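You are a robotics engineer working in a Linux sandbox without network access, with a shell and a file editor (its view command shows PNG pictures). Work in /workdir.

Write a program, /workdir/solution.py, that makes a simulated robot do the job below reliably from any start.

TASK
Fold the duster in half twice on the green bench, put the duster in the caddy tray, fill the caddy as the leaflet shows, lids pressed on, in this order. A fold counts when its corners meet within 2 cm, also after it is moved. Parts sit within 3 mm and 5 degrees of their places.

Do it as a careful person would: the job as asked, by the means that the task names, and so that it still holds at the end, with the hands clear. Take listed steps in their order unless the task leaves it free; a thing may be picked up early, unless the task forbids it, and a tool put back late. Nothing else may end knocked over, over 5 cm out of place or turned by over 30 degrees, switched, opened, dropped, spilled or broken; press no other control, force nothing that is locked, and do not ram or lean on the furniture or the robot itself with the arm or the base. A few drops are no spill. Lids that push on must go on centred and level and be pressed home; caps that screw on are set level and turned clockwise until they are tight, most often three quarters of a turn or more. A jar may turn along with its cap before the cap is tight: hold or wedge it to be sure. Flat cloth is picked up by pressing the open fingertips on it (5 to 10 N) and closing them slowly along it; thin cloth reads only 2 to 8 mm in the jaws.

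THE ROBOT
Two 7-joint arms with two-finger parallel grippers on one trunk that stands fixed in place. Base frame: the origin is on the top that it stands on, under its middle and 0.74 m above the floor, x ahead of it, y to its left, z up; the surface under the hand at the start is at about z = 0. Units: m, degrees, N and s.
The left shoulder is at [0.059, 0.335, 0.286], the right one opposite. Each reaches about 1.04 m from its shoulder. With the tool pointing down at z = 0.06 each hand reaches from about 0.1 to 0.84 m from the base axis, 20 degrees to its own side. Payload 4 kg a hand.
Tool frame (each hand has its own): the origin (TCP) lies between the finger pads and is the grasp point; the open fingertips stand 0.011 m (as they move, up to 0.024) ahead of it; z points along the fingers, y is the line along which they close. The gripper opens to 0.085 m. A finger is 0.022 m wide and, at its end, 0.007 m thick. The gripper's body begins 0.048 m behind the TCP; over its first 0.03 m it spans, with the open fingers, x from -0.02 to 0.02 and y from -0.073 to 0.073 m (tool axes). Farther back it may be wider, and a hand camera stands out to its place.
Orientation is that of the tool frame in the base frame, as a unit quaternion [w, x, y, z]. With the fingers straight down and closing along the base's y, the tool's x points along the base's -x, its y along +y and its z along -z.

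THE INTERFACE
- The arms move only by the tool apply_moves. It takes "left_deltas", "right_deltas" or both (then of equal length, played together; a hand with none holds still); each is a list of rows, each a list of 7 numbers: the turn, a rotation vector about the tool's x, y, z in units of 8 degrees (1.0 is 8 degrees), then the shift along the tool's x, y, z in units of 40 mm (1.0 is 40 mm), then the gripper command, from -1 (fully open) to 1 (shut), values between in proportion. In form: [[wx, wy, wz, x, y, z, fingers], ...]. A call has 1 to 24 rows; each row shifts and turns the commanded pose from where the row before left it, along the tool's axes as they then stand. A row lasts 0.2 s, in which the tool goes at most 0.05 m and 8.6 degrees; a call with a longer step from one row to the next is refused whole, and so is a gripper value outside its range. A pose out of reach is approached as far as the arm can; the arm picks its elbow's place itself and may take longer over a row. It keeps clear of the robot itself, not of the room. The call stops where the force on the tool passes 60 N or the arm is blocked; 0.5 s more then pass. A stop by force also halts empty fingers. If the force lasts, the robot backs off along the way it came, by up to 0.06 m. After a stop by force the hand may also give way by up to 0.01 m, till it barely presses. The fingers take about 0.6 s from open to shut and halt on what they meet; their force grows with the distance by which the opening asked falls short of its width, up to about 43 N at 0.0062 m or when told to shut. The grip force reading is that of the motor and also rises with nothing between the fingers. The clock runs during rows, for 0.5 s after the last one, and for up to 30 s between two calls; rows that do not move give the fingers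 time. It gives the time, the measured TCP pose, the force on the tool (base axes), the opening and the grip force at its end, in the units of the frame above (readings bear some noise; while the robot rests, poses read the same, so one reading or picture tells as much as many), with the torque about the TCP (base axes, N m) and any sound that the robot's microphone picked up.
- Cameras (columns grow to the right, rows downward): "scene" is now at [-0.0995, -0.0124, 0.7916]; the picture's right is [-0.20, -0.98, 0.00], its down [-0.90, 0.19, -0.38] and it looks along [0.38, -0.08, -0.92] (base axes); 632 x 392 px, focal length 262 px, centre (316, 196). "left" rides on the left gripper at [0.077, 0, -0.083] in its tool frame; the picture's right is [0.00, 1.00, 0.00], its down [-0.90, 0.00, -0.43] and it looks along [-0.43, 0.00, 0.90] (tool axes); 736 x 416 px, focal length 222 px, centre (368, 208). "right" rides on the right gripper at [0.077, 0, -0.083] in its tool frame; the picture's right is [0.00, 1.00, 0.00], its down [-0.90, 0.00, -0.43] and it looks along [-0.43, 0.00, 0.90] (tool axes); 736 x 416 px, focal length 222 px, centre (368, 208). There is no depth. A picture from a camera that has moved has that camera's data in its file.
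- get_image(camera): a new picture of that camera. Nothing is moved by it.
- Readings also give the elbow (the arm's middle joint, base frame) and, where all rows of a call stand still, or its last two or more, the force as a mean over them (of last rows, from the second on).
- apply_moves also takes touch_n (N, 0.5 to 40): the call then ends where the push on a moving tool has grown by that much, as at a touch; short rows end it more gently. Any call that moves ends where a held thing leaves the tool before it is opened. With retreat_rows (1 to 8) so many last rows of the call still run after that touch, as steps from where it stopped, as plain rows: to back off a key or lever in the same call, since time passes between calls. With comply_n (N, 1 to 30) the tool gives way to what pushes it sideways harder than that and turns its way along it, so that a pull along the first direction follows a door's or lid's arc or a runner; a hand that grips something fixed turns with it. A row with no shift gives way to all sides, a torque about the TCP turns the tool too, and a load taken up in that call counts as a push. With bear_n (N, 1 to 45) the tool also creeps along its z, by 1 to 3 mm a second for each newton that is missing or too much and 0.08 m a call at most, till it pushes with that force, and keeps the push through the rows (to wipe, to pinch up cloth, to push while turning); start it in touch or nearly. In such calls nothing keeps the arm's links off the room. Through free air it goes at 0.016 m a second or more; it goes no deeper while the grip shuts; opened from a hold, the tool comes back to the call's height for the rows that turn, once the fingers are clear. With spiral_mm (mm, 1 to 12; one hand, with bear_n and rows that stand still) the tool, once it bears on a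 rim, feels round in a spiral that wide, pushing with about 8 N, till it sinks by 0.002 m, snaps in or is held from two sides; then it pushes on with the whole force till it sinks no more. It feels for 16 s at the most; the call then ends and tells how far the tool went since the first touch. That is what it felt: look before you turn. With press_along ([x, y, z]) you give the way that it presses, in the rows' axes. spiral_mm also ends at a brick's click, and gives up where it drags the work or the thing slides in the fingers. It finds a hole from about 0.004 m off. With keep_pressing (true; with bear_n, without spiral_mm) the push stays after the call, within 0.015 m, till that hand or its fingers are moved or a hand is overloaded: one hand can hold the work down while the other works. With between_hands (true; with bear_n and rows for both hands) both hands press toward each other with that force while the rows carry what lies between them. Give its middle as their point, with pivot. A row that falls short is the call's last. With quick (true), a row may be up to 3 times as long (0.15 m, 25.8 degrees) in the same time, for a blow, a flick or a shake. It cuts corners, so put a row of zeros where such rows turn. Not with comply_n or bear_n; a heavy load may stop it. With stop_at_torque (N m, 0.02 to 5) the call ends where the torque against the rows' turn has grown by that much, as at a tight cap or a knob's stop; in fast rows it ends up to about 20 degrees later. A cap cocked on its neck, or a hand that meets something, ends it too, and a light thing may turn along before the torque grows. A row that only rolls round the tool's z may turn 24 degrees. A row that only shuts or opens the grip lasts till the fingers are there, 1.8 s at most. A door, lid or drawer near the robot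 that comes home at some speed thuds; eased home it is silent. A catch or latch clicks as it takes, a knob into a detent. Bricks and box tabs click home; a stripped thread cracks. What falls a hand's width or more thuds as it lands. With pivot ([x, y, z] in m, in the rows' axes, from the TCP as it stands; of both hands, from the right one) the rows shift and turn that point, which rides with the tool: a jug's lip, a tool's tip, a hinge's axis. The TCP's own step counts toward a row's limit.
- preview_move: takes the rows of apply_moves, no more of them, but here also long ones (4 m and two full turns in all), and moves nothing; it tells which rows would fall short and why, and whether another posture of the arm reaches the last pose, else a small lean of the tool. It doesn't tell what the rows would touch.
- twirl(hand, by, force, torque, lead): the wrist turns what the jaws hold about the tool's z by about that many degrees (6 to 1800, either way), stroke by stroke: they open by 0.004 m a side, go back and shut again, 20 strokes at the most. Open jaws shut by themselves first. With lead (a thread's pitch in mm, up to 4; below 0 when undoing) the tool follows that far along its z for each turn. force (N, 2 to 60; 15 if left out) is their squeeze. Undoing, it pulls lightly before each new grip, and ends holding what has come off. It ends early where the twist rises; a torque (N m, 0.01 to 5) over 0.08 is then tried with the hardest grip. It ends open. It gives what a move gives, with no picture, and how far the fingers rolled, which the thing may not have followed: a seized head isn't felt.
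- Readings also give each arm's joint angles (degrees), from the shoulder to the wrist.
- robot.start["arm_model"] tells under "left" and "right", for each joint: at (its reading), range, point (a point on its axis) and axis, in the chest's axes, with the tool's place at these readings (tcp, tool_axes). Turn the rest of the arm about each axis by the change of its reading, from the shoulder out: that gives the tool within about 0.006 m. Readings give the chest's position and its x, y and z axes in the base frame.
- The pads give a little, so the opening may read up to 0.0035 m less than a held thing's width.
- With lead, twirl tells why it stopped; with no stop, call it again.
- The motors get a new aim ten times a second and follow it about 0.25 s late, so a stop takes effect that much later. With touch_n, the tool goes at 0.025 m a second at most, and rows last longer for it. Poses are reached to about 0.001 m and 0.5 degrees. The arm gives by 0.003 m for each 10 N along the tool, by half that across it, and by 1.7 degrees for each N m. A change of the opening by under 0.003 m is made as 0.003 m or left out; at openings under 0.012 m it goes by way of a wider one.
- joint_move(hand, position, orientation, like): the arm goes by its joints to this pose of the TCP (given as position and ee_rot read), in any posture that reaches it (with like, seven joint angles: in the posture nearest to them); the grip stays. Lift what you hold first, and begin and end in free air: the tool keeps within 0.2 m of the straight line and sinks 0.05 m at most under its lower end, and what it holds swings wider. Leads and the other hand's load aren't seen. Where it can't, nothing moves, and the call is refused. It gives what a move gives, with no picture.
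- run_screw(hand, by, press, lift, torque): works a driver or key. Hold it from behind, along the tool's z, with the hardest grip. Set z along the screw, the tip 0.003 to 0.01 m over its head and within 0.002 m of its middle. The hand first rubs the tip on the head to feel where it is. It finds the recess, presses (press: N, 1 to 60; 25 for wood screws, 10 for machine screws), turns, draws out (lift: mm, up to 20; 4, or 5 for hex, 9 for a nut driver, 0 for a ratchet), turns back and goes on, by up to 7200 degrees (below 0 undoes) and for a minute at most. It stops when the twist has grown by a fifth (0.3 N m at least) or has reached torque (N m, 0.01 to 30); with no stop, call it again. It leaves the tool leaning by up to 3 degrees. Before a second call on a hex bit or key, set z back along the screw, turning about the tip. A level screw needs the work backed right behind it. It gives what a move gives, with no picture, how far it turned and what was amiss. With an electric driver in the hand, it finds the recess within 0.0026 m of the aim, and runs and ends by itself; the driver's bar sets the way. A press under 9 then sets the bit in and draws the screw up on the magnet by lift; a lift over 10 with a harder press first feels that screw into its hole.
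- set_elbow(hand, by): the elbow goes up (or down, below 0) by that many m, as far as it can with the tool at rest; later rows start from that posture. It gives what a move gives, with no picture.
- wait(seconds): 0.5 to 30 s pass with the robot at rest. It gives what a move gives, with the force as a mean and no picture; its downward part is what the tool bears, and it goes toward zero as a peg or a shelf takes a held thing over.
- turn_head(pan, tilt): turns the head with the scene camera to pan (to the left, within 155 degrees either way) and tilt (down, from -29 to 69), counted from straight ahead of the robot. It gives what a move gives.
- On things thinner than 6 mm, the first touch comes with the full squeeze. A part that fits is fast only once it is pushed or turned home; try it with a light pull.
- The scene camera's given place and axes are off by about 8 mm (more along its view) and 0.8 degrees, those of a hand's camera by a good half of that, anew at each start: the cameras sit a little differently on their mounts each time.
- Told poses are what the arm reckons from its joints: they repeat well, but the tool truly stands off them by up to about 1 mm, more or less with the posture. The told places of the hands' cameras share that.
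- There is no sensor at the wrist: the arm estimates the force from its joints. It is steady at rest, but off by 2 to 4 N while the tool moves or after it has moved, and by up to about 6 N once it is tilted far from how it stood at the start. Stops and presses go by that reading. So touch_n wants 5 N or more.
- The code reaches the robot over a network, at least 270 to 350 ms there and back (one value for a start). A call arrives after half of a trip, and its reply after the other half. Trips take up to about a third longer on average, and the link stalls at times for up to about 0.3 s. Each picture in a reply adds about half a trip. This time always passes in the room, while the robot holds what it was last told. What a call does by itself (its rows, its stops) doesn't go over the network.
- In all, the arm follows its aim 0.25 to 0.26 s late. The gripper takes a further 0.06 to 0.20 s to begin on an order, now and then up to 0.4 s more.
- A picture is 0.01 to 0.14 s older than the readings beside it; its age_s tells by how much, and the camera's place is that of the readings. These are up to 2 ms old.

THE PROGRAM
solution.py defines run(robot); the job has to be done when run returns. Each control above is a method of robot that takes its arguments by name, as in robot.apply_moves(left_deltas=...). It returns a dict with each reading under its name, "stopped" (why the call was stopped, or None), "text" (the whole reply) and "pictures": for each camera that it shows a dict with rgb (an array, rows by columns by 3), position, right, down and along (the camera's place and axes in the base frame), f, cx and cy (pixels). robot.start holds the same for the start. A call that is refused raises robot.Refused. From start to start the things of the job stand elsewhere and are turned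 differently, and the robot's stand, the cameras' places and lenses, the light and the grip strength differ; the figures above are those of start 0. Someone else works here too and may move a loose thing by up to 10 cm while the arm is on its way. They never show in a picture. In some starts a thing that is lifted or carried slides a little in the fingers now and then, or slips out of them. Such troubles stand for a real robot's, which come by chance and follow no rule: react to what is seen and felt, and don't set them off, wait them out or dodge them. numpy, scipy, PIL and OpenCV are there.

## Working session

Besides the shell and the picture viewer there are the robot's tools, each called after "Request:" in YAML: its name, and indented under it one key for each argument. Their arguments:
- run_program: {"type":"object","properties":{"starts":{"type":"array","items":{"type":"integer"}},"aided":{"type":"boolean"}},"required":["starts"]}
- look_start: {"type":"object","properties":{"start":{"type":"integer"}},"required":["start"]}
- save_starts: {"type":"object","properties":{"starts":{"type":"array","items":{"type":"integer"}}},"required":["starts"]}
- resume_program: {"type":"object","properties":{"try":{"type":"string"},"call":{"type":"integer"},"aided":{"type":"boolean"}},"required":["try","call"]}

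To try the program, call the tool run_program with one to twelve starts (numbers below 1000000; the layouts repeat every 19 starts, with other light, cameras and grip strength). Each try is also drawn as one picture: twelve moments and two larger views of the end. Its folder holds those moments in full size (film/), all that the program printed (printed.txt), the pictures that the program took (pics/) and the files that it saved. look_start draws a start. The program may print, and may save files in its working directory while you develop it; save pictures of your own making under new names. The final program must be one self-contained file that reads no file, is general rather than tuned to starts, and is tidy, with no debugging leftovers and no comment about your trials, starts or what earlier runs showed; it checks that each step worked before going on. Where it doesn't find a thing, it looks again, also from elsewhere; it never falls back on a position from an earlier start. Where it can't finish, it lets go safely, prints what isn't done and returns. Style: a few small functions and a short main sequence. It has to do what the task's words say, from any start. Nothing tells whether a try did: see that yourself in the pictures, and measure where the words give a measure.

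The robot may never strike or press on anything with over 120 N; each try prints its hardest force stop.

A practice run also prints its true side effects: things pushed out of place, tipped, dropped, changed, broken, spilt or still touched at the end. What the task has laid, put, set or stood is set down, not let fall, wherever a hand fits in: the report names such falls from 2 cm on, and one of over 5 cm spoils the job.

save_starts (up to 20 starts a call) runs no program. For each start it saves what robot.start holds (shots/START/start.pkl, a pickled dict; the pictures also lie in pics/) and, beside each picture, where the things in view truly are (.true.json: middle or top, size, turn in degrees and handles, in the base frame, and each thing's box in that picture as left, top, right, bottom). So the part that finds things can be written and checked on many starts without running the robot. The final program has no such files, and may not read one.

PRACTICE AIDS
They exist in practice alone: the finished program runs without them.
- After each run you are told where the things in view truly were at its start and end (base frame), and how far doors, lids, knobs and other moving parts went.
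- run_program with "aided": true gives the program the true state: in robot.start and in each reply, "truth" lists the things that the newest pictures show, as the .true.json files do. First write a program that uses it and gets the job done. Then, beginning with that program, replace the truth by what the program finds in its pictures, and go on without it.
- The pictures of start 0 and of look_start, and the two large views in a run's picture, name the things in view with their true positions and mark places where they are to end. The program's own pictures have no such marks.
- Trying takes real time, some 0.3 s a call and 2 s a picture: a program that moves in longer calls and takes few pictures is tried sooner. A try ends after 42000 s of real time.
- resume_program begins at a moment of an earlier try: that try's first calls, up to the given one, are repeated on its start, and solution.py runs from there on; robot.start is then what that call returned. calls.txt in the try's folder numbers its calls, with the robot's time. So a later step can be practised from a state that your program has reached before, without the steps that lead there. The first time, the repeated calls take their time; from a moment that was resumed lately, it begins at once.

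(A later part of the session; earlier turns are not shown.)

```bash
cd /workdir && ls runs/108_start228; awk '/^def main/,0' runs/108_start228/solution.py | head -5; tail -75 runs/108_start228/solution.py | cut -c1-260; for d in runs/108*; do echo $d; cut -c1-200 $d/log.txt | grep -v "^.*VIEW.*L 0" | tail -12; done | head -120
```

```text
calls.pkl
calls.txt
film
film.png
log.txt
pics
printed.txt
solution.py
    """The middle of the doubled duster's lower layer along its open edge. Where that layer juts out, the hems look wider."""
    depths, offset = np.arange(-0.012, 0.023, 0.0005), 0
    for along in np.outer([1, -1], np.cross(Z, inward)):
        lines = middle + np.outer(SIDE / 2 - depths, along) + np.arange(0.014, 0.04, 0.002)[:, None, None] * inward
        hem = self.at(self.any_hem + self.flat_hem, lines).mean(axis=0).clip(0.201) - 0.2
        offset += along * (np.average(depths, weights=hem) + 0.0005 * self.at(self.mask, lines).mean(axis=0).sum())
    return middle + np.clip(offset, -0.004, 0.004)
def hem_distances(picture, tips):
    """How far off the nearest hems lie to either side of the left one of two pinches. A pinch that takes too much of a layer draws its hem in."""
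    along, steps = unit(level(tips[0] - tips[1])), np.arange(0.08, 0.16, 0.001)
    starts = level(tips[0], 0.004) - np.arange(0, 0.02, 0.004)[:, None, None] * along
    strips = np.array([starts + np.outer(side * steps, np.cross(along, Z)) for side in (1, -1)])
    hem = redness(sample(picture.rgb, picture.project(strips))) > 0.25
    return np.median(steps[hem.argmax(axis=-1)], axis=1)
EX={'n':0}
_overview=overview
def overview(*a,**k):
    EX['n']+=1
    if EX['n']>20: raise SystemExit
    return _overview(*a,**k)
def fill_caddy(rig): pass
_run=run
def run(robot):
    import resource
    with suppress(SystemExit): _run(robot)
    log('RSS',resource.getrusage(resource.RUSAGE_SELF).ru_maxrss//1000)
import fcntl
def pop():
    with open('/workdir/dev/queue.txt','r+') as f:
        fcntl.flock(f,fcntl.LOCK_EX); L=f.read().splitlines(); f.seek(0); f.truncate(); f.write('\n'.join(L[1:])+'\n')
    return L[0].split()
TR=dict(
 A=[(190,165,17),(180,142,17),(125,120,17),(95,96,25),(40,40,35),(0,13,35)],
 B=[(190,165,17),(180,142,17),(125,120,17),(95,96,25),(40,35,35),(0,7,35)],
 C=[(150,165,17),(140,142,17),(100,115,17),(75,90,25),(25,40,35),(0,13,35)],
 D=[(190,165,0),(180,142,0),(125,120,0),(95,96,10),(40,40,25),(0,13,35)],
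 F=[(210,165,17),(200,142,17),(140,120,17),(80,110,25),(10,40,35),(-20,13,35)],
 G=[(190,165,17),(190,145,17),(120,128,25),(70,100,35),(25,55,35),(0,13,35)],
 H=[(160,165,17),(150,140,17),(135,128,17),(90,105,25),(30,45,35),(0,13,35)],
 K=[(190,165,35),(180,142,35),(125,120,35),(95,96,35),(40,40,35),(0,13,35)],
 E=[(190,165,30),(180,142,30),(125,120,35),(95,96,42),(50,45,48),(20,13,48)],
 S=[(130,165,30),(125,142,30),(100,115,30),(80,90,30),(30,40,35),(0,13,35)],
)
def fold_again(rig, view):
    args=pop(); log('ACT sk',*args)
    ends = (view.quad + np.roll(view.quad, -1, axis=0))[np.argsort(view.size)[2:]] / 2
    ends, end = ends[np.argsort(ends @ view.folds().sum(axis=0))], beside(rig, (rig.room.board[0, 3] + 0.39) / 2, 0.31)
    tips=ends + np.outer([-0.025, 0.012], unit(ends[0] - ends[1]))
    grips, up, down, off = halving(rig, tips, end, 88)
    come_down(rig, view, grips, up + down + off, 0.045)
    if args[0]=='soft':
        left, right = (apply(grips[hand], Z * fingertip(0)) for hand in HANDS)
        tipped = about(right, spun(20, unit(np.cross(left - right, Z)))) @ grips["right"]
        rig.glide({"left": [shifted(grips["left"], 0.05 * Z)]}, 0.05)
        shut_on(rig, ["right"], on_top(rig, ["right"], 7))
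        rig.glide({"right": [shifted(tipped, 0.015 * Z)]}, 0.05)
        rig.jaws({"left": 0.06}); rig.glide({"left": [shifted(grips["left"], .008 * Z)]}, 0.05); rig.jaws({"left": 0.004}, 10); rig.play({'left':[[0]*6+[rig.command('left')]]*3})
        carry(rig, stepped(grips, 0.02 * Z), 0.05)
    else: take_both_layers(rig, grips)
    carry(rig,up); back=heading(178); axis=np.cross(back,Z); last=down[-1]; P=level(end,.013)
    sign=np.sign((spun(5,axis)@last['left'])[2,2]-last['left'][2,2])
    def st(b,h,t): return {k:shifted(about(P,spun(sign*(t-35),axis))@f,b*back/1000+(h-13)*Z/1000) for k,f in last.items()}
    def corners():
        rig.robot.get_image(camera='left'); return tc(rig)[0]-tips_of(rig)[0]*[1,1,0]
    try:
        for k,name in enumerate(args[1:]):
            T=TR[name[0]]; speed={'f':.18,'s':.04}.get(name[1:],.08)
            if k: carry(rig,[st(60,100,25),st(T[0][0]-30,170,T[0][2])],.12)
            carry(rig,[st(T[0][0],170,T[0][2])],.06); H=corners()
            carry(rig,[st(*p) for p in T],speed); C=corners()
            log('  #',name,mm([rig.width(h)*10 for h in HANDS]),'hz',mm(H[:,2]),'x',mm(C[:,0]),'y',mm(C[:,1]-C[2,1]),'gap',mm(norm(C[:,None]-C).max()))
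        release(rig,off); vnote(rig,overview(rig,end + 0.06 * heading(170)))
    except Trouble as t: log('TROUBLE',t)
    raise SystemExit
EX['n']=10
runs/108_start228
[  863]   # C [39,36] hz [38,37,30,33] x [-134,-119,-135,-135] y [0,-4,0,-6] gap 17
[  932]   # D [39,36] hz [37,38,30,33] x [-133,-121,-136,-135] y [2,-4,0,-4] gap 16
[ 1004]   # F [39,36] hz [40,38,31,34] x [-133,-122,-135,-136] y [2,-5,0,-5] gap 15
[ 1075]   # G [39,36] hz [39,38,31,34] x [-133,-123,-137,-136] y [2,-3,0,-6] gap 14
[ 1129]   # H [36,36] hz [38,37,29,32] x [-133,-120,-135,-136] y [-1,-3,0,-7] gap 17
[ 1177]   # K [36,36] hz [43,37,31,36] x [-132,-120,-135,-135] y [3,-3,0,-5] gap 16
[ 1215]   # Af [36,36] hz [38,37,30,33] x [-134,-122,-137,-137] y [1,-3,0,-6] gap 16
[ 1290]   # As [36,36] hz [38,37,30,33] x [-132,-121,-136,-135] y [3,-3,0,-4] gap 15
[ 1342]   # A [36,36] hz [40,39,31,35] x [-134,-121,-137,-136] y [2,-2,0,-5] gap 16
[ 1389]   # E [36,36] hz [42,37,30,34] x [-130,-120,-136,-135] y [3,-3,0,-6] gap 16
[ 1429] VIEW 217 t 523 L 4 [321,316] [150,156,146,150] w 1 hem 9 open 0.27 GAP 15 [[5,2,6],[15,-3,1],[0,0,1],[1,-6,6]]
[ 1429] RSS 369
runs/108_start238
[  823]   # D [36,26] hz [36,38,33,33] x [-133,-122,-134,-135] y [3,-3,0,-1] gap 14
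[  912]   # F [36,26] hz [38,37,33,32] x [-131,-122,-133,-135] y [2,-3,0,-3] gap 14
[  961]   # G [36,26] hz [38,37,32,32] x [-131,-122,-133,-135] y [3,-3,0,-3] gap 14
[ 1017]   # H [36,26] hz [39,38,33,32] x [-132,-124,-134,-136] y [1,-5,0,-4] gap 13
[ 1082]   # K [36,26] hz [43,38,34,33] x [-131,-123,-134,-136] y [2,-4,0,-5] gap 14
[ 1122]   # Af [36,26] hz [39,38,33,32] x [-132,-122,-134,-137] y [2,-2,0,-4] gap 16
[ 1197]   # As [36,26] hz [39,38,33,32] x [-131,-122,-134,-136] y [4,-2,0,-2] gap 15
[ 1238]   # S [36,26] hz [41,37,33,32] x [-131,-118,-131,-136] y [2,-6,0,-5] gap 18
[ 1289]   # A [36,26] hz [40,38,33,32] x [-130,-122,-135,-137] y [4,-3,0,-4] gap 16
[ 1333]   # E [36,26] hz [41,37,34,32] x [-131,-124,-136,-138] y [3,-3,0,-6] gap 15
[ 1357] VIEW 200 t 467 L 4 [322,314] [151,158,146,148] w 1 hem 9 open 0.27 GAP 15 [[5,2,6],[13,-3,1],[0,0,5],[-1,-6,6]]
[ 1357] RSS 369
runs/108_start241
[  661]   agree 0.97
[  713] VIEW 154 t 356 L 2 [523,489] [295,149,292,144] w 3 hem 16 open 0.52 GAP [18,4] z[3,2,3,1]
[  717] VIEW 159 t 361 L 2 [523,489] [295,149,292,144] w 3 hem 16 open 0.52 GAP [18,4] z[3,2,3,1]
[  717] ACT sk
[  717]   drag [373,425] [260,350]
[  722]   agree 0.99
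[  751] VIEW 172 t 387 L 2 [400,413] [296,149,293,144] w 3 hem 16 open 0.52 GAP [17,5] z[3,2,2,1]
[  756] VIEW 177 t 392 L 2 [400,413] [295,149,293,144] w 3 hem 16 open 0.52 GAP [17,5] z[3,2,2,1]
[  756] ACT sk
[  756]   drag [359,255] [280,230]
[  761]   agree 0.98
[  779] RSS 369
runs/108_start247
[  863]   # As [43,32] hz [36,37,28,30] x [-133,-123,-136,-137] y [1,0,0,-2] gap 14
[  924]   # S [43,32] hz [38,36,27,30] x [-134,-117,-128,-134] y [-2,-3,0,-6] gap 17
[  973]   # B [36,32] hz [37,37,28,30] x [-133,-122,-138,-137] y [1,-2,0,-4] gap 16
[ 1043]   # C [32,32] hz [37,37,28,30] x [-133,-119,-137,-137] y [1,-2,0,-3] gap 18
[ 1106]   # D [32,28] hz [36,39,28,30] x [-133,-121,-138,-138] y [3,-1,0,-2] gap 17
[ 1172]   # F [32,28] hz [39,38,28,30] x [-132,-123,-137,-138] y [3,-3,0,-3] gap 15
[ 1221]   # G [32,28] hz [38,38,28,30] x [-131,-123,-137,-137] y [3,-2,0,-2] gap 14
[ 1270]   # H [32,28] hz [38,37,27,29] x [-132,-122,-137,-138] y [2,-1,0,-3] gap 16
[ 1322]   # A [32,28] hz [38,37,27,29] x [-132,-121,-137,-138] y [3,0,0,-2] gap 17
[ 1376]   # E [32,28] hz [41,37,28,31] x [-132,-124,-139,-139] y [2,-2,0,-4] gap 15
[ 1402] VIEW 198 t 476 L 4 [321,315] [150,159,145,151] w 1 hem 9 open 0.26 GAP 16 [[6,3,6],[15,-1,1],[0,0,1],[-1,-3,3]]
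[ 1402] RSS 369
runs/108_start253
[  960]   # B [41,54] hz [37,35,30,32] x [-133,-125,-137,-137] y [2,-3,0,-4] gap 12
[ 1029]   # C [37,54] hz [37,35,29,32] x [-134,-123,-136,-137] y [0,-4,0,-6] gap 14
[ 1096]   # D [37,54] hz [36,36,29,31] x [-133,-122,-136,-136] y [2,-2,0,-5] gap 14
[ 1161]   # F [37,54] hz [36,34,28,31] x [-132,-123,-135,-135] y [1,-3,0,-6] gap 13
[ 1209]   # G [37,54] hz [38,35,29,32] x [-134,-124,-137,-137] y [1,-3,0,-6] gap 13
[ 1256]   # H [37,54] hz [37,35,29,32] x [-133,-124,-135,-136] y [0,-5,0,-7] gap 12
[ 1303]   # K [37,54] hz [41,34,30,34] x [-132,-123,-135,-136] y [1,-3,0,-7] gap 14
[ 1341]   # Af [31,54] hz [38,36,30,33] x [-134,-124,-136,-137] y [1,-3,0,-7] gap 14
[ 1388]   # A [31,54] hz [38,36,29,33] x [-133,-123,-136,-136] y [1,-3,0,-7] gap 14
[ 1427]   # E [31,54] hz [41,35,30,34] x [-133,-125,-138,-137] y [1,-3,0,-8] gap 13
[ 1448] VIEW 233 t 512 L 4 [323,315] [150,155,146,151] w 1 hem 7 open 0.27 GAP 14 [[5,1,6],[13,-3,1],[0,0,1],[0,-8,4]]
[ 1448] RSS 369
runs/108_start257
[  411]   leans [4, 10]
[  421]   agree 0.99
[  475]   shut 138 [(0.0056, 11)]
[  729]   # A [52,52] hz [37,37,32,32] x [-132,-123,-136,-135] y [5,1,0,0] gap 13
[  778]   # D [49,52] hz [37,39,32,33] x [-133,-123,-136,-135] y [3,1,0,-1] gap 13
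[  834]   # F [49,52] hz [38,37,31,32] x [-134,-125,-137,-138] y [3,0,0,-3] gap 14
[  903]   # G [43,49] hz [37,37,30,31] x [-132,-124,-135,-136] y [3,-1,0,-4] gap 13
[  949]   # H [43,49] hz [39,38,31,32] x [-132,-124,-135,-136] y [1,-2,0,-5] gap 13
[  998]   # K [43,49] hz [41,36,31,32] x [-132,-125,-136,-137] y [1,-2,0,-7] gap 14
[ 1048]   call 180 stopped in row 10 (left hand): the held thing left the tool; the commanded pose is now the measured one
[ 1048] TROUBLE stopped in row 10 (left hand): the held thing left the tool; the commanded pose is now the measured one
[ 1048] RSS 368
runs/108_start260
[ 1004]   # F [41,27] hz [38,36,25,25] x [-132,-124,-140,-141] y [7,2,0,-1] gap 17
[ 1077]   # G [41,31] hz [37,36,24,25] x [-130,-124,-140,-141] y [5,2,0,-4] gap 18
[ 1128]   # H [41,27] hz [37,36,24,24] x [-133,-121,-140,-143] y [4,2,0,-4] gap 23
[ 1179]   # K [41,31] hz [40,35,24,25] x [-132,-124,-142,-144] y [7,1,0,-3] gap 20
[ 1218]   # Af [41,27] hz [38,36,23,24] x [-133,-124,-142,-145] y [6,3,0,-4] gap 22
[ 1290]   # As [37,27] hz [38,37,23,24] x [-133,-124,-143,-145] y [7,3,0,-3] gap 22
[ 1335]   # S [37,27] hz [40,35,23,24] x [-133,-109,-136,-141] y [3,0,0,-6] gap 33
[ 1386]   # B [37,31] hz [41,37,23,24] x [-134,-126,-147,-148] y [9,1,0,-5] gap 23
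[ 1434]   # A [37,27] hz [41,37,22,23] x [-133,-123,-145,-147] y [9,2,0,-6] gap 25
[ 1476]   # E [31,27] hz [42,37,22,23] x [-132,-125,-147,-149] y [11,3,0,-6] gap 26
[ 1501] VIEW 239 t 575 L None [320,314] [154,169,144,149] w 1 hem 17 open 0.28 GAP 26 [[15,11,2],[22,3,1],[0,0,1],[-2,-6,2]]
[ 1501] RSS 369
runs/108_start261
[  860]   # Af [35,40] hz [49,38,31,32] x [-119,-120,-132,-133] y [8,-3,0,-8] gap 21
[  944]   # As [35,40] hz [49,38,31,32] x [-119,-118,-131,-133] y [9,-2,0,-7] gap 21
[  985]   # S [35,40] hz [51,38,32,33] x [-119,-118,-129,-133] y [8,-6,0,-9] gap 22
[ 1056]   # B [35,40] hz [49,38,31,32] x [-119,-120,-133,-135] y [8,-4,0,-9] gap 23
[ 1105]   # C [35,40] hz [50,38,31,32] x [-119,-115,-132,-133] y [8,-5,0,-9] gap 22
[ 1160]   # D [32,40] hz [48,39,31,31] x [-119,-118,-134,-135] y [9,-4,0,-7] gap 23
[ 1217]   # F [32,40] hz [50,38,31,31] x [-118,-119,-133,-135] y [9,-5,0,-8] gap 24
[ 1268]   # G [32,40] hz [51,38,30,30] x [-117,-119,-134,-135] y [8,-4,0,-10] gap 25
[ 1319]   # A [32,40] hz [51,38,30,31] x [-118,-118,-133,-136] y [10,-3,0,-9] gap 26
[ 1366]   # E [32,40] hz [56,38,32,32] x [-118,-121,-135,-137] y [9,-4,0,-10] gap 27
[ 1390] VIEW 201 t 492 L 4 [324,315] [156,161,143,151] w 2 hem 17 open 0.28 GAP 26 [[15,10,1],[14,-3,1],[0,0,1],[-3,-9,3]]
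[ 1390] RSS 369
```

```bash
cd /workdir; for d in runs/109_* runs/11[0-9]_*; do [ -f $d/log.txt ] && grep -h "VIEW.*L 4\|VIEW.*L None.*GAP" $d/log.txt | grep GAP | sed "s|^\[ *[0-9]*\]|${d#runs/}|" | cut -c1-170; done; echo; cat dev/gaps.py | head -40; echo; grep -n "middle_line" -A22 src/80_cloth_see.py | head -50; grep -n "def quad" -A25 src/80_cloth_see.py
```

```text
109_start234 VIEW 262 t 656 L 4 [345,315] [147,153,147,150] w 1 hem 8 open 0.26 GAP 15 [[3,3,6],[14,0,1],[0,0,1],[-1,0,3]]
109_start236 VIEW 265 t 673 L 4 [343,317] [152,156,146,150] w 1 hem 9 open 0.27 GAP 14 [[4,7,6],[13,-1,1],[0,0,1],[-1,1,3]]
109_start238 VIEW 239 t 615 L 4 [342,316] [150,158,147,150] w 1 hem 9 open 0.28 GAP 17 [[6,7,4],[17,3,1],[0,0,3],[0,2,5]]
109_start242 VIEW 248 t 624 L 4 [343,315] [148,156,147,151] w 2 hem 7 open 0.26 GAP 16 [[4,5,4],[16,3,1],[0,0,1],[1,2,2]]
109_start255 VIEW 283 t 678 L 4 [343,316] [148,154,148,150] w 1 hem 9 open 0.27 GAP 17 [[1,2,5],[16,-3,1],[0,0,1],[-1,-1,3]]
109_start261 VIEW 230 t 587 L 4 [343,317] [148,157,148,150] w 1 hem 10 open 0.27 GAP 21 [[7,5,5],[20,3,1],[0,0,1],[0,-2,3]]
109_start272 VIEW 245 t 622 L 4 [343,314] [147,154,147,149] w 1 hem 8 open 0.26 GAP 16 [[4,3,5],[16,1,1],[0,0,1],[0,-1,3]]
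109_start274 VIEW 246 t 628 L 4 [343,317] [148,155,146,149] w 1 hem 7 open 0.27 GAP 14 [[4,4,6],[14,-2,1],[0,0,1],[1,3,3]]
109_start280 VIEW 232 t 631 L 4 [342,316] [148,155,146,149] w 2 hem 7 open 0.27 GAP 18 [[2,4,4],[16,0,1],[0,0,1],[-2,-1,3]]

import glob,re,collections,sys
B=collections.defaultdict(list); T=[]
for f in sorted(glob.glob('/workdir/runs/*/log.txt')):
    r=f.split('/')[-2]; prev=None; bg=None
    for l in open(f):
        m=re.search(r'VIEW \d+ t \d+ L (\w+) \[(-?\d+),(-?\d+)\]',l)
        if not m: continue
        g=re.search(r'GAP (\d+)',l); s=re.search(r'\] (\[\d+,\d+,\d+,\d+\]) w (\d+) hem (\d+)',l)
        if prev=='2' and m[1]!='2': B[r[:3]].append((g[1] if g else 'X')+('' if m[1]=='4' else '!')); bg=g and g[1]
        if int(m[3])<130 and g and s: T.append((int(s[3]),int(g[1]),m[1],s[1],bg,r))
        prev=m[1]
for r,v in B.items():
    if int(r)>=44: print(r,' '.join(v))
H=collections.defaultdict(list)
for t in T: H[t[0]].append(str(t[1])+('' if t[2]=='4' else '!'))
for h in sorted(H): print('hem',h,' '.join(sorted(H[h],key=lambda s:int(s.strip('!')))))
for t in T:
    if t[1]>17: print(t)

257:    def middle_line(self):
258-        """The ends of the line for the first fold, if one half of the duster lies flat; else None."""
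259-        for edge, other in (self.quad[[[2, 3], [1, 0]]], self.quad[[[1, 0], [2, 3]]]):
260-            if self.flat_from(edge, unit(other - edge)):
261-                return edge + SIDE / 2 * unit(other - edge)
262-        return None
263-
264-    @cached_property
265-    def layers(self):
266-        """2 or 4 if the duster lies neatly folded once or twice; else None."""
267-        neat = self.waviness < 0.012 and self.hem_depth < 0.0145
268-        return next((layers for layers in FOLDED if neat and self.misfit(layers) < 0.012), None)
116:    def quad(self):
117-        """Where four straight sides fitted to the outline meet: near right, near left, far left and far right."""
118-        centre, _, angle = cv2.minAreaRect(np.float32(self.outline[:, :2] / CELL))
119-        local = ((self.outline - level(centre) * CELL) @ turn(Z, (angle + 45) % 90 - 45))[:, :2]
120-        local /= local.max(axis=0)
121-        lines = []
122-        for k, sign in ((1, -1), (0, -1), (1, 1), (0, 1)):
123-            side = self.outline[(sign * local[:, k] > np.abs(local[:, 1 - k])) & (np.abs(local[:, 1 - k]) < 0.85)]
124-            dx, dy, x, y = cv2.fitLine(np.float32(side[:, :2] / CELL), cv2.DIST_HUBER, 0, 0.01, 0.01).ravel()
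125-            lines.append(np.cross((x, y, 1), (dx, dy, 0)))
126-        meetings = np.cross(lines, np.roll(lines, -1, axis=0))
127-        return meetings / meetings[:, 2:] * [CELL, CELL, 0]
128-
129-    @property
130-    def size(self):
131-        """The lengths of the near, left, far and right side."""
132-        return norm(np.roll(self.quad, -1, axis=0) - self.quad)
133-
134-    @property
135-    def skew(self):
136-        """By how much the diagonals differ."""
137-        return np.ptp(norm(self.quad[:2] - self.quad[2:]))
138-
139-    @property
140-    def waviness(self):
141-        """How far the outline strays from the straight sides, away from the corners."""
```

```bash
cd /workdir && ls -t dev/*.py | head -8; cat dev/fan.py | head -60; cat dev/tidy.py; cat src/90_main.py | tail -22
```

```text
dev/probe.py
dev/slack.py
dev/fallback_122.py
dev/cand_122.py
dev/exp43.py
dev/t_jut.py
dev/notes.py
dev/fan.py
import glob,re,numpy as np
R=np.array([[1,1],[1,-1]])/2**.5
for f in sorted(glob.glob('/workdir/runs/*/log.txt')):
    r=f.split('/')[-2]; b=None
    if int(r[:3])<79: continue
    path=re.search(r'path = \(-0.1, 0.175.*',open(f[:-7]+'solution.py').read())
    for l in open(f):
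        m=re.search(r'VIEW \d+ t \d+ L (\w+) \[(-?\d+),(-?\d+)\]',l)
        if m and 'GAP' in l and m[1]!='2':
            C=np.array(eval(l[l.index('[[',l.index('GAP')):]))[[0,3,2,1],:2]; D=np.round((C-C[0])[1:]@R).astype(int)
            if int(m[3])<130: print(r,'bench fan',b[:,0],'rad',b[:,1],' tray fan',D[:,0],'rad',D[:,1],re.search(r'GAP (\d+)',l)[1],m[2],m[3],path and path[0][-38:])
            else: b=D
import glob,re
out=[]
for f in sorted(glob.glob('/workdir/src/*.py')):
    for l in open(f).read().splitlines():
        if re.match(r'\s*(log|note|cnote|vnote|xnote|pnote)\(',l) or l.endswith('#dev'): continue
        out.append(l)
s='\n'.join(out)+'\n'
s=re.sub(r'\n{4,}','\n\n\n',s); s=re.sub(r'\n+(# -{20,})',r'\n\n\n\1',s)
open('/tmp/tidy.py','w').write(s); compile(s,'solution.py','exec'); open('/workdir/solution.py','w').write(s); print(len(s.split('\n')),'lines')
    """Put every part in its place, in the leaflet's order."""
    stand_aside(rig)
    survey(rig, rig.parts, views(rig, SURVEY[HAND]))
    for part in rig.parts:
        fit_part(rig, part)
    let_go(rig, HAND)
    xnote(rig)


def run(robot):
    robot = Spy(robot)  #dev
    rig, left_to_do = Rig(robot), "fold the duster and put it in the tray, fill the caddy"
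    try:
        do_duster(rig, look_round(rig))
        left_to_do = "fill the caddy"
        fill_caddy(rig)
        print("The duster lies folded in the tray and the caddy is filled.")
    except Trouble as trouble:
        log('END', trouble)
        put_down(rig)
        print(f"Not done: {left_to_do} ({trouble}).")
    except Exception: import traceback; log('CRASH', traceback.format_exc())  #dev
```

```bash
cd /workdir && for d in runs/09[4-9]_* runs/10[0-79]_* runs/11[0-9]_*; do [ -f $d/log.txt ] && grep -h "VIEW.*GAP" $d/log.txt | sed "s|^\[ *[0-9]*\]|${d#runs/}|" | sed -E 's/VIEW [0-9]+ t [0-9]+ //; s/open [0-9.]+ //' | cut -c1-150; done | tail -110; echo; tail -22 runs/109_start234/solution.py | cut -c1-220; cut -c1-170 runs/109_start234/log.txt | tail -14
```

```text
107_start228 L 2 [389,386] [294,146,295,146] w 2 hem 4 GAP [3,2] z[3,3,1,1]
107_start228 L 2 [398,385] [294,145,295,144] w 2 hem 5 GAP [3,3] z[3,3,1,1]
107_start228 L 2 [398,379] [303,146,294,145] w 2 hem 11 GAP [12,11] z[3,3,1,1]
107_start234 L 2 [384,441] [294,149,292,150] w 1 hem 6 GAP [2,5] z[3,2,1,1]
107_start234 L 2 [389,440] [299,146,292,143] w 2 hem 8 GAP [7,5] z[3,3,1,1]
107_start236 L 2 [383,440] [297,148,294,149] w 1 hem 6 GAP [5,4] z[3,2,1,1]
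107_start236 L 2 [381,433] [147,297,144,289] w 3 hem 13 GAP [11,3] z[3,3,1,1]
107_start236 L 2 [381,431] [146,297,147,291] w 2 hem 13 GAP [12,3] z[3,3,1,1]
107_start236 L 2 [383,425] [145,300,145,295] w 2 hem 9 GAP [9,7] z[3,3,1,1]
107_start236 L 4 [342,316] [150,155,145,149] w 2 hem 8 GAP 20 [[3,1,4],[20,0,1],[0,0,1],[0,-2,3]]
107_start238 L 2 [384,391] [294,149,294,149] w 1 hem 4 GAP [4,5] z[3,5,1,1]
107_start238 L 2 [395,394] [292,146,285,146] w 3 hem 4 GAP [4,3] z[3,5,1,1]
107_start238 L 2 [395,391] [295,146,296,145] w 2 hem 4 GAP [4,4] z[3,5,1,1]
107_start238 L 2 [400,392] [295,145,295,145] w 2 hem 6 GAP [5,4] z[3,5,1,1]
107_start241 L 2 [384,390] [149,295,148,295] w 1 hem 4 GAP [4,4] z[2,3,1,1]
107_start241 L 2 [391,389] [146,293,145,292] w 2 hem 4 GAP [4,2] z[3,3,1,1]
107_start241 L 2 [401,389] [295,145,295,145] w 2 hem 6 GAP [3,2] z[3,3,1,1]
107_start242 L 2 [385,441] [293,149,296,149] w 1 hem 4 GAP [2,5] z[2,2,1,1]
107_start242 L 2 [390,438] [290,146,291,145] w 2 hem 4 GAP [3,2] z[3,3,1,1]
107_start242 L 2 [398,439] [292,145,285,146] w 4 hem 7 GAP [4,4] z[3,3,1,1]
107_start242 L 2 [399,439] [295,145,295,144] w 2 hem 6 GAP [3,2] z[3,3,1,1]
107_start242 L 2 [404,441] [293,146,289,144] w 3 hem 5 GAP [2,1] z[2,3,1,1]
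107_start242 L 2 [404,441] [295,145,296,145] w 2 hem 5 GAP [3,2] z[3,3,1,1]
107_start242 L 4 [344,315] [149,153,148,150] w 1 hem 7 GAP 16 [[3,6,3],[16,1,1],[0,0,1],[1,3,2]]
107_start247 L 2 [386,392] [147,295,150,296] w 1 hem 4 GAP [2,4] z[3,3,1,1]
107_start247 L 2 [394,390] [291,147,285,145] w 3 hem 4 GAP [2,2] z[3,3,1,1]
107_start247 L 2 [393,386] [296,146,295,143] w 3 hem 4 GAP [3,2] z[2,3,1,1]
107_start247 L 2 [400,389] [294,146,285,145] w 3 hem 6 GAP [3,4] z[3,3,1,1]
107_start247 L 2 [400,385] [296,145,296,144] w 2 hem 5 GAP [3,3] z[2,3,1,1]
107_start253 L 2 [385,438] [149,294,148,295] w 1 hem 5 GAP [2,4] z[3,3,1,1]
107_start253 L 2 [385,433] [291,148,291,144] w 3 hem 17 GAP [17,4] z[3,2,1,1]
107_start253 L 2 [373,421] [308,148,290,145] w 4 hem 16 GAP [17,26] z[1,3,1,1]
107_start253 L 2 [376,416] [296,149,291,144] w 4 hem 20 GAP [24,4] z[2,2,2,1]
107_start253 L 2 [368,410] [309,148,294,144] w 3 hem 15 GAP [18,14] z[2,2,1,1]
107_start253 L 2 [369,406] [299,148,292,143] w 3 hem 15 GAP [17,4] z[3,3,1,1]
107_start253 L 2 [362,399] [305,148,294,144] w 3 hem 13 GAP [14,10] z[2,3,1,1]
107_start255 L 2 [385,440] [149,295,149,296] w 1 hem 6 GAP [4,3] z[3,2,1,1]
107_start255 L 2 [389,437] [147,293,147,294] w 2 hem 5 GAP [4,2] z[3,3,1,1]
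107_start255 L 2 [393,436] [290,145,295,146] w 2 hem 6 GAP [5,3] z[3,3,1,1]
107_start255 L 2 [395,435] [289,144,295,146] w 2 hem 6 GAP [5,3] z[3,3,1,1]
107_start257 L 2 [384,391] [149,294,150,295] w 1 hem 5 GAP [5,6] z[3,5,1,1]
107_start257 L 2 [384,386] [289,147,288,145] w 3 hem 10 GAP [12,2] z[3,6,1,1]
107_start257 L 2 [382,384] [301,146,296,144] w 4 hem 9 GAP [12,8] z[2,6,1,1]
107_start257 L 2 [387,382] [297,146,294,144] w 2 hem 5 GAP [5,5] z[3,5,1,1]
107_start257 L 2 [394,389] [292,145,292,145] w 5 hem 15 GAP [19,3] z[3,5,1,1]
107_start257 L 2 [387,380] [300,147,294,144] w 2 hem 11 GAP [13,7] z[3,6,1,1]
107_start260 L 2 [384,391] [294,149,296,149] w 1 hem 4 GAP [2,3] z[3,3,1,1]
107_start260 L 2 [383,385] [291,146,291,146] w 4 hem 13 GAP [14,2] z[3,3,1,1]
107_start260 L 2 [383,381] [292,148,290,145] w 5 hem 17 GAP [21,2] z[3,2,2,1]
107_start260 L 2 [375,365] [296,149,288,146] w 4 hem 19 GAP [24,4] z[2,2,2,1]
107_start260 L 2 [368,358] [308,147,294,144] w 2 hem 15 GAP [19,14] z[1,2,1,1]
107_start261 L 2 [384,440] [292,148,296,149] w 1 hem 4 GAP [2,5] z[3,2,1,1]
107_start261 L 2 [389,435] [288,144,294,145] w 3 hem 4 GAP [4,5] z[3,3,1,1]
107_start261 L 2 [390,435] [293,145,296,146] w 2 hem 4 GAP [4,5] z[3,3,1,1]
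107_start261 L 2 [392,432] [289,146,293,145] w 3 hem 4 GAP [4,5] z[3,3,1,1]
107_start261 L 2 [394,427] [292,146,291,145] w 3 hem 6 GAP [4,3] z[3,3,1,1]
107_start261 L 4 [344,315] [149,154,146,149] w 2 hem 8 GAP 18 [[3,5,4],[18,0,1],[0,0,1],[0,0,3]]
109_start234 L 2 [385,441] [149,297,149,293] w 1 hem 6 GAP [5,4] z[3,2,1,1]
109_start234 L 2 [392,439] [292,150,289,143] w 4 hem 6 GAP [3,3] z[3,3,1,1]
109_start234 L 2 [398,441] [292,147,290,143] w 3 hem 4 GAP [3,2] z[3,3,1,1]
109_start234 L 2 [407,443] [295,146,294,144] w 2 hem 4 GAP [4,2] z[3,3,1,1]
109_start234 L 4 [345,315] [147,153,147,150] w 1 hem 8 GAP 15 [[3,3,6],[14,0,1],[0,0,1],[-1,0,3]]
109_start236 L 2 [383,442] [297,147,293,149] w 1 hem 7 GAP [4,3] z[3,2,1,1]
109_start236 L 2 [386,434] [146,295,145,287] w 3 hem 6 GAP [5,3] z[3,3,1,1]
109_start236 L 2 [391,432] [145,294,145,288] w 4 hem 6 GAP [6,2] z[3,3,1,1]
109_start236 L 2 [394,432] [294,145,287,144] w 4 hem 6 GAP [6,3] z[3,3,1,1]
109_start236 L 4 [343,317] [152,156,146,150] w 1 hem 9 GAP 14 [[4,7,6],[13,-1,1],[0,0,1],[-1,1,3]]
109_start238 L 2 [384,390] [294,149,295,147] w 1 hem 5 GAP [5,5] z[3,5,1,1]
109_start238 L 2 [390,390] [286,145,293,145] w 2 hem 4 GAP [5,2] z[3,6,1,1]
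109_start238 L 2 [394,387] [296,145,295,145] w 2 hem 4 GAP [4,2] z[3,5,1,1]
109_start238 L 2 [399,385] [294,145,287,147] w 3 hem 6 GAP [4,2] z[3,5,1,1]
109_start238 L 4 [342,316] [150,158,147,150] w 1 hem 9 GAP 17 [[6,7,4],[17,3,1],[0,0,3],[0,2,5]]
109_start242 L 2 [383,440] [293,148,294,150] w 1 hem 4 GAP [2,5] z[3,2,1,1]
109_start242 L 2 [390,437] [292,146,292,145] w 2 hem 5 GAP [3,3] z[3,3,1,1]
109_start242 L 2 [393,433] [292,146,289,146] w 4 hem 4 GAP [3,3] z[3,3,1,1]
109_start242 L 2 [402,435] [294,145,295,144] w 2 hem 4 GAP [3,2] z[3,3,1,1]
109_start242 L 4 [343,315] [148,156,147,151] w 2 hem 7 GAP 16 [[4,5,4],[16,3,1],[0,0,1],[1,2,2]]
109_start247 L 2 [385,390] [293,149,296,149] w 1 hem 4 GAP [2,4] z[3,3,1,1]
109_start247 L 2 [390,387] [292,146,289,144] w 3 hem 4 GAP [4,2] z[3,3,1,1]
109_start253 L 2 [385,441] [298,149,292,148] w 1 hem 6 GAP [4,4] z[3,2,1,1]
109_start253 L 2 [390,438] [296,147,292,145] w 2 hem 6 GAP [4,4] z[3,3,1,1]
109_start253 L 2 [395,439] [296,146,291,144] w 3 hem 6 GAP [5,2] z[3,3,1,1]
109_start253 L 2 [404,443] [293,146,286,145] w 3 hem 6 GAP [4,2] z[3,3,1,1]
109_start255 L 2 [384,441] [297,149,294,149] w 1 hem 6 GAP [5,3] z[3,2,1,1]
109_start255 L 2 [384,436] [147,292,148,294] w 1 hem 6 GAP [4,3] z[3,3,1,1]
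109_start255 L 2 [387,428] [146,296,145,296] w 2 hem 5 GAP [5,3] z[3,3,1,1]
109_start255 L 2 [383,420] [146,293,147,293] w 2 hem 6 GAP [5,2] z[3,3,1,1]
109_start255 L 4 [343,316] [148,154,148,150] w 1 hem 9 GAP 17 [[1,2,5],[16,-3,1],[0,0,1],[-1,-1,3]]
109_start257 L 2 [381,391] [147,295,149,291] w 1 hem 4 GAP [4,4] z[3,4,1,1]
109_start257 L 2 [380,384] [288,147,292,145] w 3 hem 8 GAP [8,4] z[3,6,1,1]
109_start261 L 2 [386,440] [149,292,149,295] w 1 hem 4 GAP [2,4] z[3,2,1,1]
109_start261 L 2 [389,433] [145,294,146,288] w 3 hem 8 GAP [5,7] z[3,3,1,1]
109_start261 L 2 [392,432] [294,145,288,145] w 4 hem 7 GAP [4,3] z[2,3,1,1]
109_start261 L 2 [394,433] [292,145,288,144] w 5 hem 7 GAP [5,2] z[2,3,1,1]
109_start261 L 4 [343,317] [148,157,148,150] w 1 hem 10 GAP 21 [[7,5,5],[20,3,1],[0,0,1],[0,-2,3]]
109_start272 L 2 [384,441] [295,149,295,149] w 2 hem 5 GAP [2,4] z[3,2,1,1]
109_start272 L 2 [386,434] [293,145,293,145] w 2 hem 5 GAP [3,3] z[3,3,1,1]
109_start272 L 2 [390,433] [294,146,291,144] w 2 hem 5 GAP [4,3] z[3,3,1,1]
109_start272 L 2 [396,434] [292,145,291,145] w 3 hem 7 GAP [4,2] z[2,3,1,1]
109_start272 L 4 [343,314] [147,154,147,149] w 1 hem 8 GAP 16 [[4,3,5],[16,1,1],[0,0,1],[0,-1,3]]
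109_start274 L 2 [383,442] [149,297,148,293] w 1 hem 6 GAP [4,4] z[3,2,1,1]
109_start274 L 2 [387,441] [146,291,144,292] w 3 hem 6 GAP [5,3] z[3,3,1,1]
109_start274 L 2 [392,439] [145,293,145,289] w 3 hem 6 GAP [7,2] z[3,3,1,1]
109_start274 L 2 [394,437] [291,145,290,146] w 3 hem 5 GAP [5,2] z[3,3,1,1]
109_start274 L 4 [343,317] [148,155,146,149] w 1 hem 7 GAP 14 [[4,4,6],[14,-2,1],[0,0,1],[1,3,3]]
109_start280 L 2 [384,441] [148,294,149,296] w 1 hem 4 GAP [2,5] z[3,2,1,1]
109_start280 L 2 [387,436] [291,146,292,146] w 2 hem 4 GAP [3,4] z[3,3,1,1]
109_start280 L 2 [389,434] [291,145,291,145] w 3 hem 4 GAP [4,3] z[3,3,1,1]
109_start280 L 2 [392,432] [292,146,291,145] w 4 hem 4 GAP [5,3] z[3,3,1,1]
109_start280 L 4 [342,316] [148,155,146,149] w 2 hem 7 GAP 18 [[2,4,4],[16,0,1],[0,0,1],[-2,-1,3]]

        with suppress(Slipped): rig.glide({h:[shifted(grips[h],.004*Z)] for h in HANDS},.05)
        rub(rig, HANDS, EX['ow']/1000, on_top(rig, HANDS, EX['of']))
        with suppress(Slipped): rig.glide({h: [shifted(rig.tool(h), 0.02 * Z)] for h in HANDS}, 0.05)
        rig.glide({h: [raised(rig.tool(h), 0.085)] for h in HANDS}, 0.08)
        view=overview(rig,view.middle); vnote(rig,view); pins(rig,'opened',grips)
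        if view.layers!=2 or np.sort(view.size)[2]<.285:
            view=overview(rig,pull_flat(rig,view)); vnote(rig,view); pins(rig,'wiped',grips)
            if view.waviness>.02 or np.sort(view.size)[2]<.28: raise SystemExit
    lay(rig, up, down, off)
    vnote(rig,overview(rig,end + 0.06 * heading(170)))
    raise SystemExit
_advance=advance
def advance(rig,view,attempt):
    try: return _advance(rig,view,attempt)
    except Trouble as t:
        if view.layers==2: log('TROUBLE',t); raise SystemExit
        raise
_faf=flatten_and_fold
def flatten_and_fold(rig,view,attempt):
    if view.layers==2: log('TROUBLE noroom'); raise SystemExit
    return _faf(rig,view,attempt)
EX['n']=10
[ 1223]   agree 0.98
[ 1227] ACT W
[ 1257] VIEW 228 t 562 L 2 [407,443] [295,146,294,144] w 2 hem 4 open 0.52 GAP [4,2] z[3,3,1,1]
[ 1258]     # wiped 229 [853,0] u [-147,149,151,-146] v [13,26,29,14] z [3,3,1,1]
[ 1258] ACT lo=60,zz=13
[ 1259]   leans [-1, 6]
[ 1270]   agree 0.96
[ 1313]   shut 240 [(0.0056, 6)]
[ 1326]     # up 243 [601,53] u [-144,141,142,-143] v [16,9,11,15] z [3,3,1,1]
[ 1421]     # lifted 248 [37,53] u [-134,132,133,-134] v [23,17,20,23] z [3,3,1,1]
[ 1462]     hung 251 [0.0037, 0.0053] [[-13,15,32],[-2,12,32],[-3,22,26],[-10,19,28]]
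[ 1492]     laid 253 [0.0037, 0.0047] [[-132,27,6],[-122,24,1],[-136,24,1],[-136,24,3]]
[ 1539] VIEW 262 t 656 L 4 [345,315] [147,153,147,150] w 1 hem 8 open 0.26 GAP 15 [[3,3,6],[14,0,1],[0,0,1],[-1,0,3]]
[ 1539] RSS 369
```

```bash
cd /workdir && cat runs/122_start527/printed.txt | cut -c1-400 | head; grep -l "own corners" -r runs/122_start527 runs/110_* 2>/dev/null | head; python3 dev/fan.py | tail -22 | cut -c1-170; nproc; free -g | head -2
```

```text
The duster lies folded in the tray and the caddy is filled.
101_start253 bench fan [-5 -1  6] rad [ 2  3 12]  tray fan [-3  2  8] rad [-1 -4  1] 12 412 80 34, 28), (0.05, 0.022, 0.031, -38, 25)
101_start255 bench fan [-11  30  -6] rad [ 59  43 144]  tray fan [-27   4  42] rad [ -4 -23 -28] 79 395 76 34, 28), (0.05, 0.022, 0.031, -38, 25)
101_start256 bench fan [-6 -6  5] rad [ 0  3 11]  tray fan [-7 -6  6] rad [-3 -3  1] 14 354 81 34, 28), (0.05, 0.022, 0.031, -38, 25)
101_start258 bench fan [-4 -9  2] rad [0 9 8]  tray fan [-5 -6  3] rad [-4  1 -1] 9 360 85 34, 28), (0.05, 0.022, 0.031, -38, 25)
101_start262 bench fan [-4 -6  4] rad [ 3  4 13]  tray fan [-4  4 13] rad [-1 -4  0] 17 415 82 34, 28), (0.05, 0.022, 0.031, -38, 25)
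105_start234 bench fan [-1  3  4] rad [ 3  6 11]  tray fan [-4  4  6] rad [-1 -1  1] 10 414 82 34, 28), (0.05, 0.022, 0.031, -38, 25)
105_start236 bench fan [-4 -1  6] rad [ 1 -1 10]  tray fan [-3  1  7] rad [-1 -4  3] 11 415 85 34, 28), (0.05, 0.022, 0.031, -38, 25)
105_start243 bench fan [-2 -4  3] rad [4 3 8]  tray fan [-2 -1  4] rad [ 1 -2  1] 8 410 87 34, 28), (0.05, 0.022, 0.031, -38, 25)
105_start247 bench fan [-4 -3  5] rad [1 1 9]  tray fan [-2  1  8] rad [-1 -2  2] 11 418 82 34, 28), (0.05, 0.022, 0.031, -38, 25)
105_start252 bench fan [-3 -4  4] rad [ 1  5 11]  tray fan [-5 -3  3] rad [-2 -3  0] 9 409 82 34, 28), (0.05, 0.022, 0.031, -38, 25)
105_start253 bench fan [-4 -4  7] rad [ 0 -1  8]  tray fan [-6 -4  6] rad [-4 -6 -1] 13 413 85 34, 28), (0.05, 0.022, 0.031, -38, 25)
105_start255 bench fan [-6 -6  5] rad [ 2  1 11]  tray fan [-4  1  9] rad [-2 -4  4] 14 416 84 34, 28), (0.05, 0.022, 0.031, -38, 25)
105_start256 bench fan [-4 -4  9] rad [-1  2 12]  tray fan [-4 -1  9] rad [-2 -2  2] 14 365 81 34, 28), (0.05, 0.022, 0.031, -38, 25)
105_start262 bench fan [-6 -8 -6] rad [ 3  3 11]  tray fan [-3 -1  4] rad [ 0 -2  2] 8 416 78 34, 28), (0.05, 0.022, 0.031, -38, 25)
106_start496 bench fan [-1 -3  5] rad [ 3  1 11]  tray fan [-1  1  8] rad [ 0 -4  1] 10 414 83 34, 28), (0.05, 0.022, 0.031, -38, 25)
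106_start498 bench fan [ 0 -5  4] rad [ 3  8 11]  tray fan [-2 -4  4] rad [-1  1  2] 7 412 82 34, 28), (0.05, 0.022, 0.031, -38, 25)
106_start503 bench fan [-1 -8  3] rad [ 4  6 11]  tray fan [-3 -3  6] rad [-3 -1  0] 10 365 84 34, 28), (0.05, 0.022, 0.031, -38, 25)
106_start504 bench fan [-3 -4  6] rad [ 3  3 15]  tray fan [-5 -4  5] rad [-1 -4  1] 11 410 81 34, 28), (0.05, 0.022, 0.031, -38, 25)
106_start506 bench fan [-4 -4  9] rad [-1  1  8]  tray fan [-2 -1 13] rad [-4 -5 -2] 16 419 81 34, 28), (0.05, 0.022, 0.031, -38, 25)
106_start508 bench fan [-8 -7  1] rad [ 2  3 13]  tray fan [-6 -4  4] rad [-2 -5  1] 11 410 85 34, 28), (0.05, 0.022, 0.031, -38, 25)
106_start510 bench fan [11 16 -1] rad [15 20  9]  tray fan [10 29 10] rad [ 3 -5 -4] 30 409 77 34, 28), (0.05, 0.022, 0.031, -38, 25)
106_start511 bench fan [-8 -8  3] rad [ 1  3 10]  tray fan [-7 -6  3] rad [-3 -4  1] 11 360 83 34, 28), (0.05, 0.022, 0.031, -38, 25)
2
               total        used        free      shared  buff/cache   available
Mem:               3           0           2           0           0           3
```

```bash
cd /workdir && cp -r src dev/src_122 && grep -n "hem_depth" src/*.py | cut -c1-190; grep -n "FOLDED" src/*.py | cut -c1-200; grep -n "def hem_depth" -A12 src/80_cloth_see.py; grep -n "def misfit" -A6 src/80_cloth_see.py; grep -n "def stacked" -A8 src/80_cloth_see.py; grep -n "def folds" -A14 src/80_cloth_see.py
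python3 - <<'E'
p='/workdir/src/85_cloth.py'; s=open(p).read()
def rep(a,b):
    global s
    assert s.count(a)==1,a; s=s.replace(a,b)
rep('''def halving(rig, tips, end, angle):
''','''def set_off(ends, along, across):
    """The ends of a fold's line, each moved along it towards the left hand, and across it towards the half that will lie on top."""
    way = unit(ends[0] - ends[1])
    return ends + np.outer(along, way) + np.outer(across, np.cross(Z, way))


def halving(rig, tips, end, angle):
''')
rep('''    """Fold the duster in half: pick it up by both ends of its middle line, and lay it down on its side."""
''','''    """Fold the duster in half: pick it up by both ends of its middle line, and lay it down on its side.

    The line is a little askew, which gives the upper layer more length where it goes the long way round the second fold."""
''')
rep("halving(rig, ends + np.outer([-0.02, 0.02], unit(ends[0] - ends[1])), end, 45)","halving(rig, set_off(ends, (-0.02, 0.02), BIAS[0]), end, 45)")
rep("halving(rig, ends + np.outer([-0.025, 0.012], unit(ends[0] - ends[1])), end, 88)","halving(rig, set_off(ends, (-0.025, 0.012), BIAS[1]), end, 88)")
open(p,'w').write(s)
p='/workdir/src/80_cloth_see.py'; s=open(p).read()
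rep("self.hem_depth < 0.0145","self.hem_depth < 0.02")
open(p,'w').write(s)
E
cat > dev/exp44.py <<'E'
BIAS=[None,None]
VAR=[((.0024,-.0011),(.002,.002)),((.0033,-.002),(.003,.0025))]
def fill_caddy(rig): pass
_overview=overview
def overview(rig,middle):
    if rig.robot.t>560: raise SystemExit
    return _overview(rig,middle)
_fold_once=fold_once
def fold_once(rig,view):
    BIAS[:]=VAR[which(rig) in (0,2,6,9,13,15)]; log('BIAS',mm(np.array(BIAS)*10))
    return _fold_once(rig,view)
_fold_again=fold_again
def fold_again(rig,view):
    C=tc(rig)[0]; q=unit(level(C.mean(axis=0)-view.middle)); u=np.cross(q,Z)
    log('UV u',mm((C-view.middle)@u),'v',mm((C-view.middle)@q),'z',mm(C[:,2]))
    return _fold_again(rig,view)
_faf=flatten_and_fold
def flatten_and_fold(rig,view,attempt):
    if rig.robot.t>330: raise SystemExit
    return _faf(rig,view,attempt)
_run=run
def run(robot):
    with suppress(SystemExit): _run(robot)
E
bash dev/build.sh dev/notes.py dev/exp44.py
```

```text
src/80_cloth_see.py:147:    def hem_depth(self):
src/80_cloth_see.py:179:        return bool(self.open and self.hem_depth < 0.02 and len(self.folds()) > 25)
src/80_cloth_see.py:184:        if not self.open or self.hem_depth > 0.02 or len(seen) < 2:
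src/80_cloth_see.py:267:        neat = self.waviness < 0.012 and self.hem_depth < 0.0145
src/85_cloth.py:433:        if view.misfit(2) > 0.02 or view.hem_depth > 0.012:
src/85_cloth.py:489:        if idle > (2 if view.open and view.hem_depth < 0.02 else 0):
src/80_cloth_see.py:7:FOLDED = {2: (1, 1, 2, 2), 4: (1, 1, 1, 1)}    # for so many layers, the lengths of the edges in half sides
src/80_cloth_see.py:220:        return np.abs(np.sort(self.size) - np.multiply(FOLDED[layers], SIDE / 2) - 0.005).max()
src/80_cloth_see.py:225:        return min(map(self.misfit, FOLDED)) < 0.03 and self.waviness < 0.03 and len(self.jutting_edges()) > 70
src/80_cloth_see.py:268:        return next((layers for layers in FOLDED if neat and self.misfit(layers) < 0.012), None)
147:    def hem_depth(self):
148-        """How far inside the outline a hem lies at most."""
149-        depth = ndimage.distance_transform_edt(self.mask)[self.any_hem > 0.25]
150-        return np.sort(np.r_[np.zeros(20), depth])[-20] * CELL
151-
152-    @cached_property
153-    def rim(self):
154-        """For each millimetre of the outline its outward normal, and whether it shows a hem."""
155-        normals = np.cross(unit(np.roll(self.outline, -4, axis=0) - np.roll(self.outline, 4, axis=0)), Z)
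156-        hem = np.max([self.at(self.any_hem, self.outline - inset * normals) for inset in np.arange(-0.002, 0.008, 0.001)], axis=0)
157-        return normals, hem > 0.2
158-
159-    def hemmed_at(self, point):
218:    def misfit(self, layers):
219-        """By how much the sides differ at most from those of a duster folded into so many layers."""
220-        return np.abs(np.sort(self.size) - np.multiply(FOLDED[layers], SIDE / 2) - 0.005).max()
221-
222-    @property
223-    def stacked(self):
224-        """Whether the duster lies folded once or twice, however poorly."""
223:    def stacked(self):
224-        """Whether the duster lies folded once or twice, however poorly."""
225-        return min(map(self.misfit, FOLDED)) < 0.03 and self.waviness < 0.03 and len(self.jutting_edges()) > 70
226-
227-    def one_hem(self, a, b):
228-        """Whether the outline runs as one hem, fairly straight, between these two of its points."""
229-        i, j = sorted(np.argmin(norm(self.outline - point)) for point in (a, b))
230-        between = min(self.rim[1][i:j], np.r_[self.rim[1][j:], self.rim[1][:i]], key=len)
231-        return between.mean() > 0.8 and norm(a - b) > 0.85 * CELL * len(between)
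162:    def folds(self):
163-        """The normals of those parts of the outline that show no hem."""
164-        return self.rim[0][~self.rim[1]]
165-
166-    def slack(self, corner):
167-        """By how much the distances from a corner to the other true corners fall short of those in a flat duster."""
168-        spans = np.array([norm(other.point - corner.point) for other in self.corners if other.hemmed and other is not corner])
169-        return np.maximum(SIDE * np.sqrt(1 + (spans > 1.1 * SIDE)) - spans, 0).sum() * corner.hemmed
170-
171-    @property
172-    def flaws(self):
173-        """2 if a corner is missing, 1 if the duster is only creased or pulled out of square, 0 if it lies quite flat."""
174-        return 2 if sum(corner.hemmed for corner in self.corners) < 4 else int(self.area < 0.988 or self.skew > 0.005)
175-
176-    @property
DUPLICATES ['overview', 'fold_once', 'fold_again', 'flatten_and_fold', 'fill_caddy', 'run']
```

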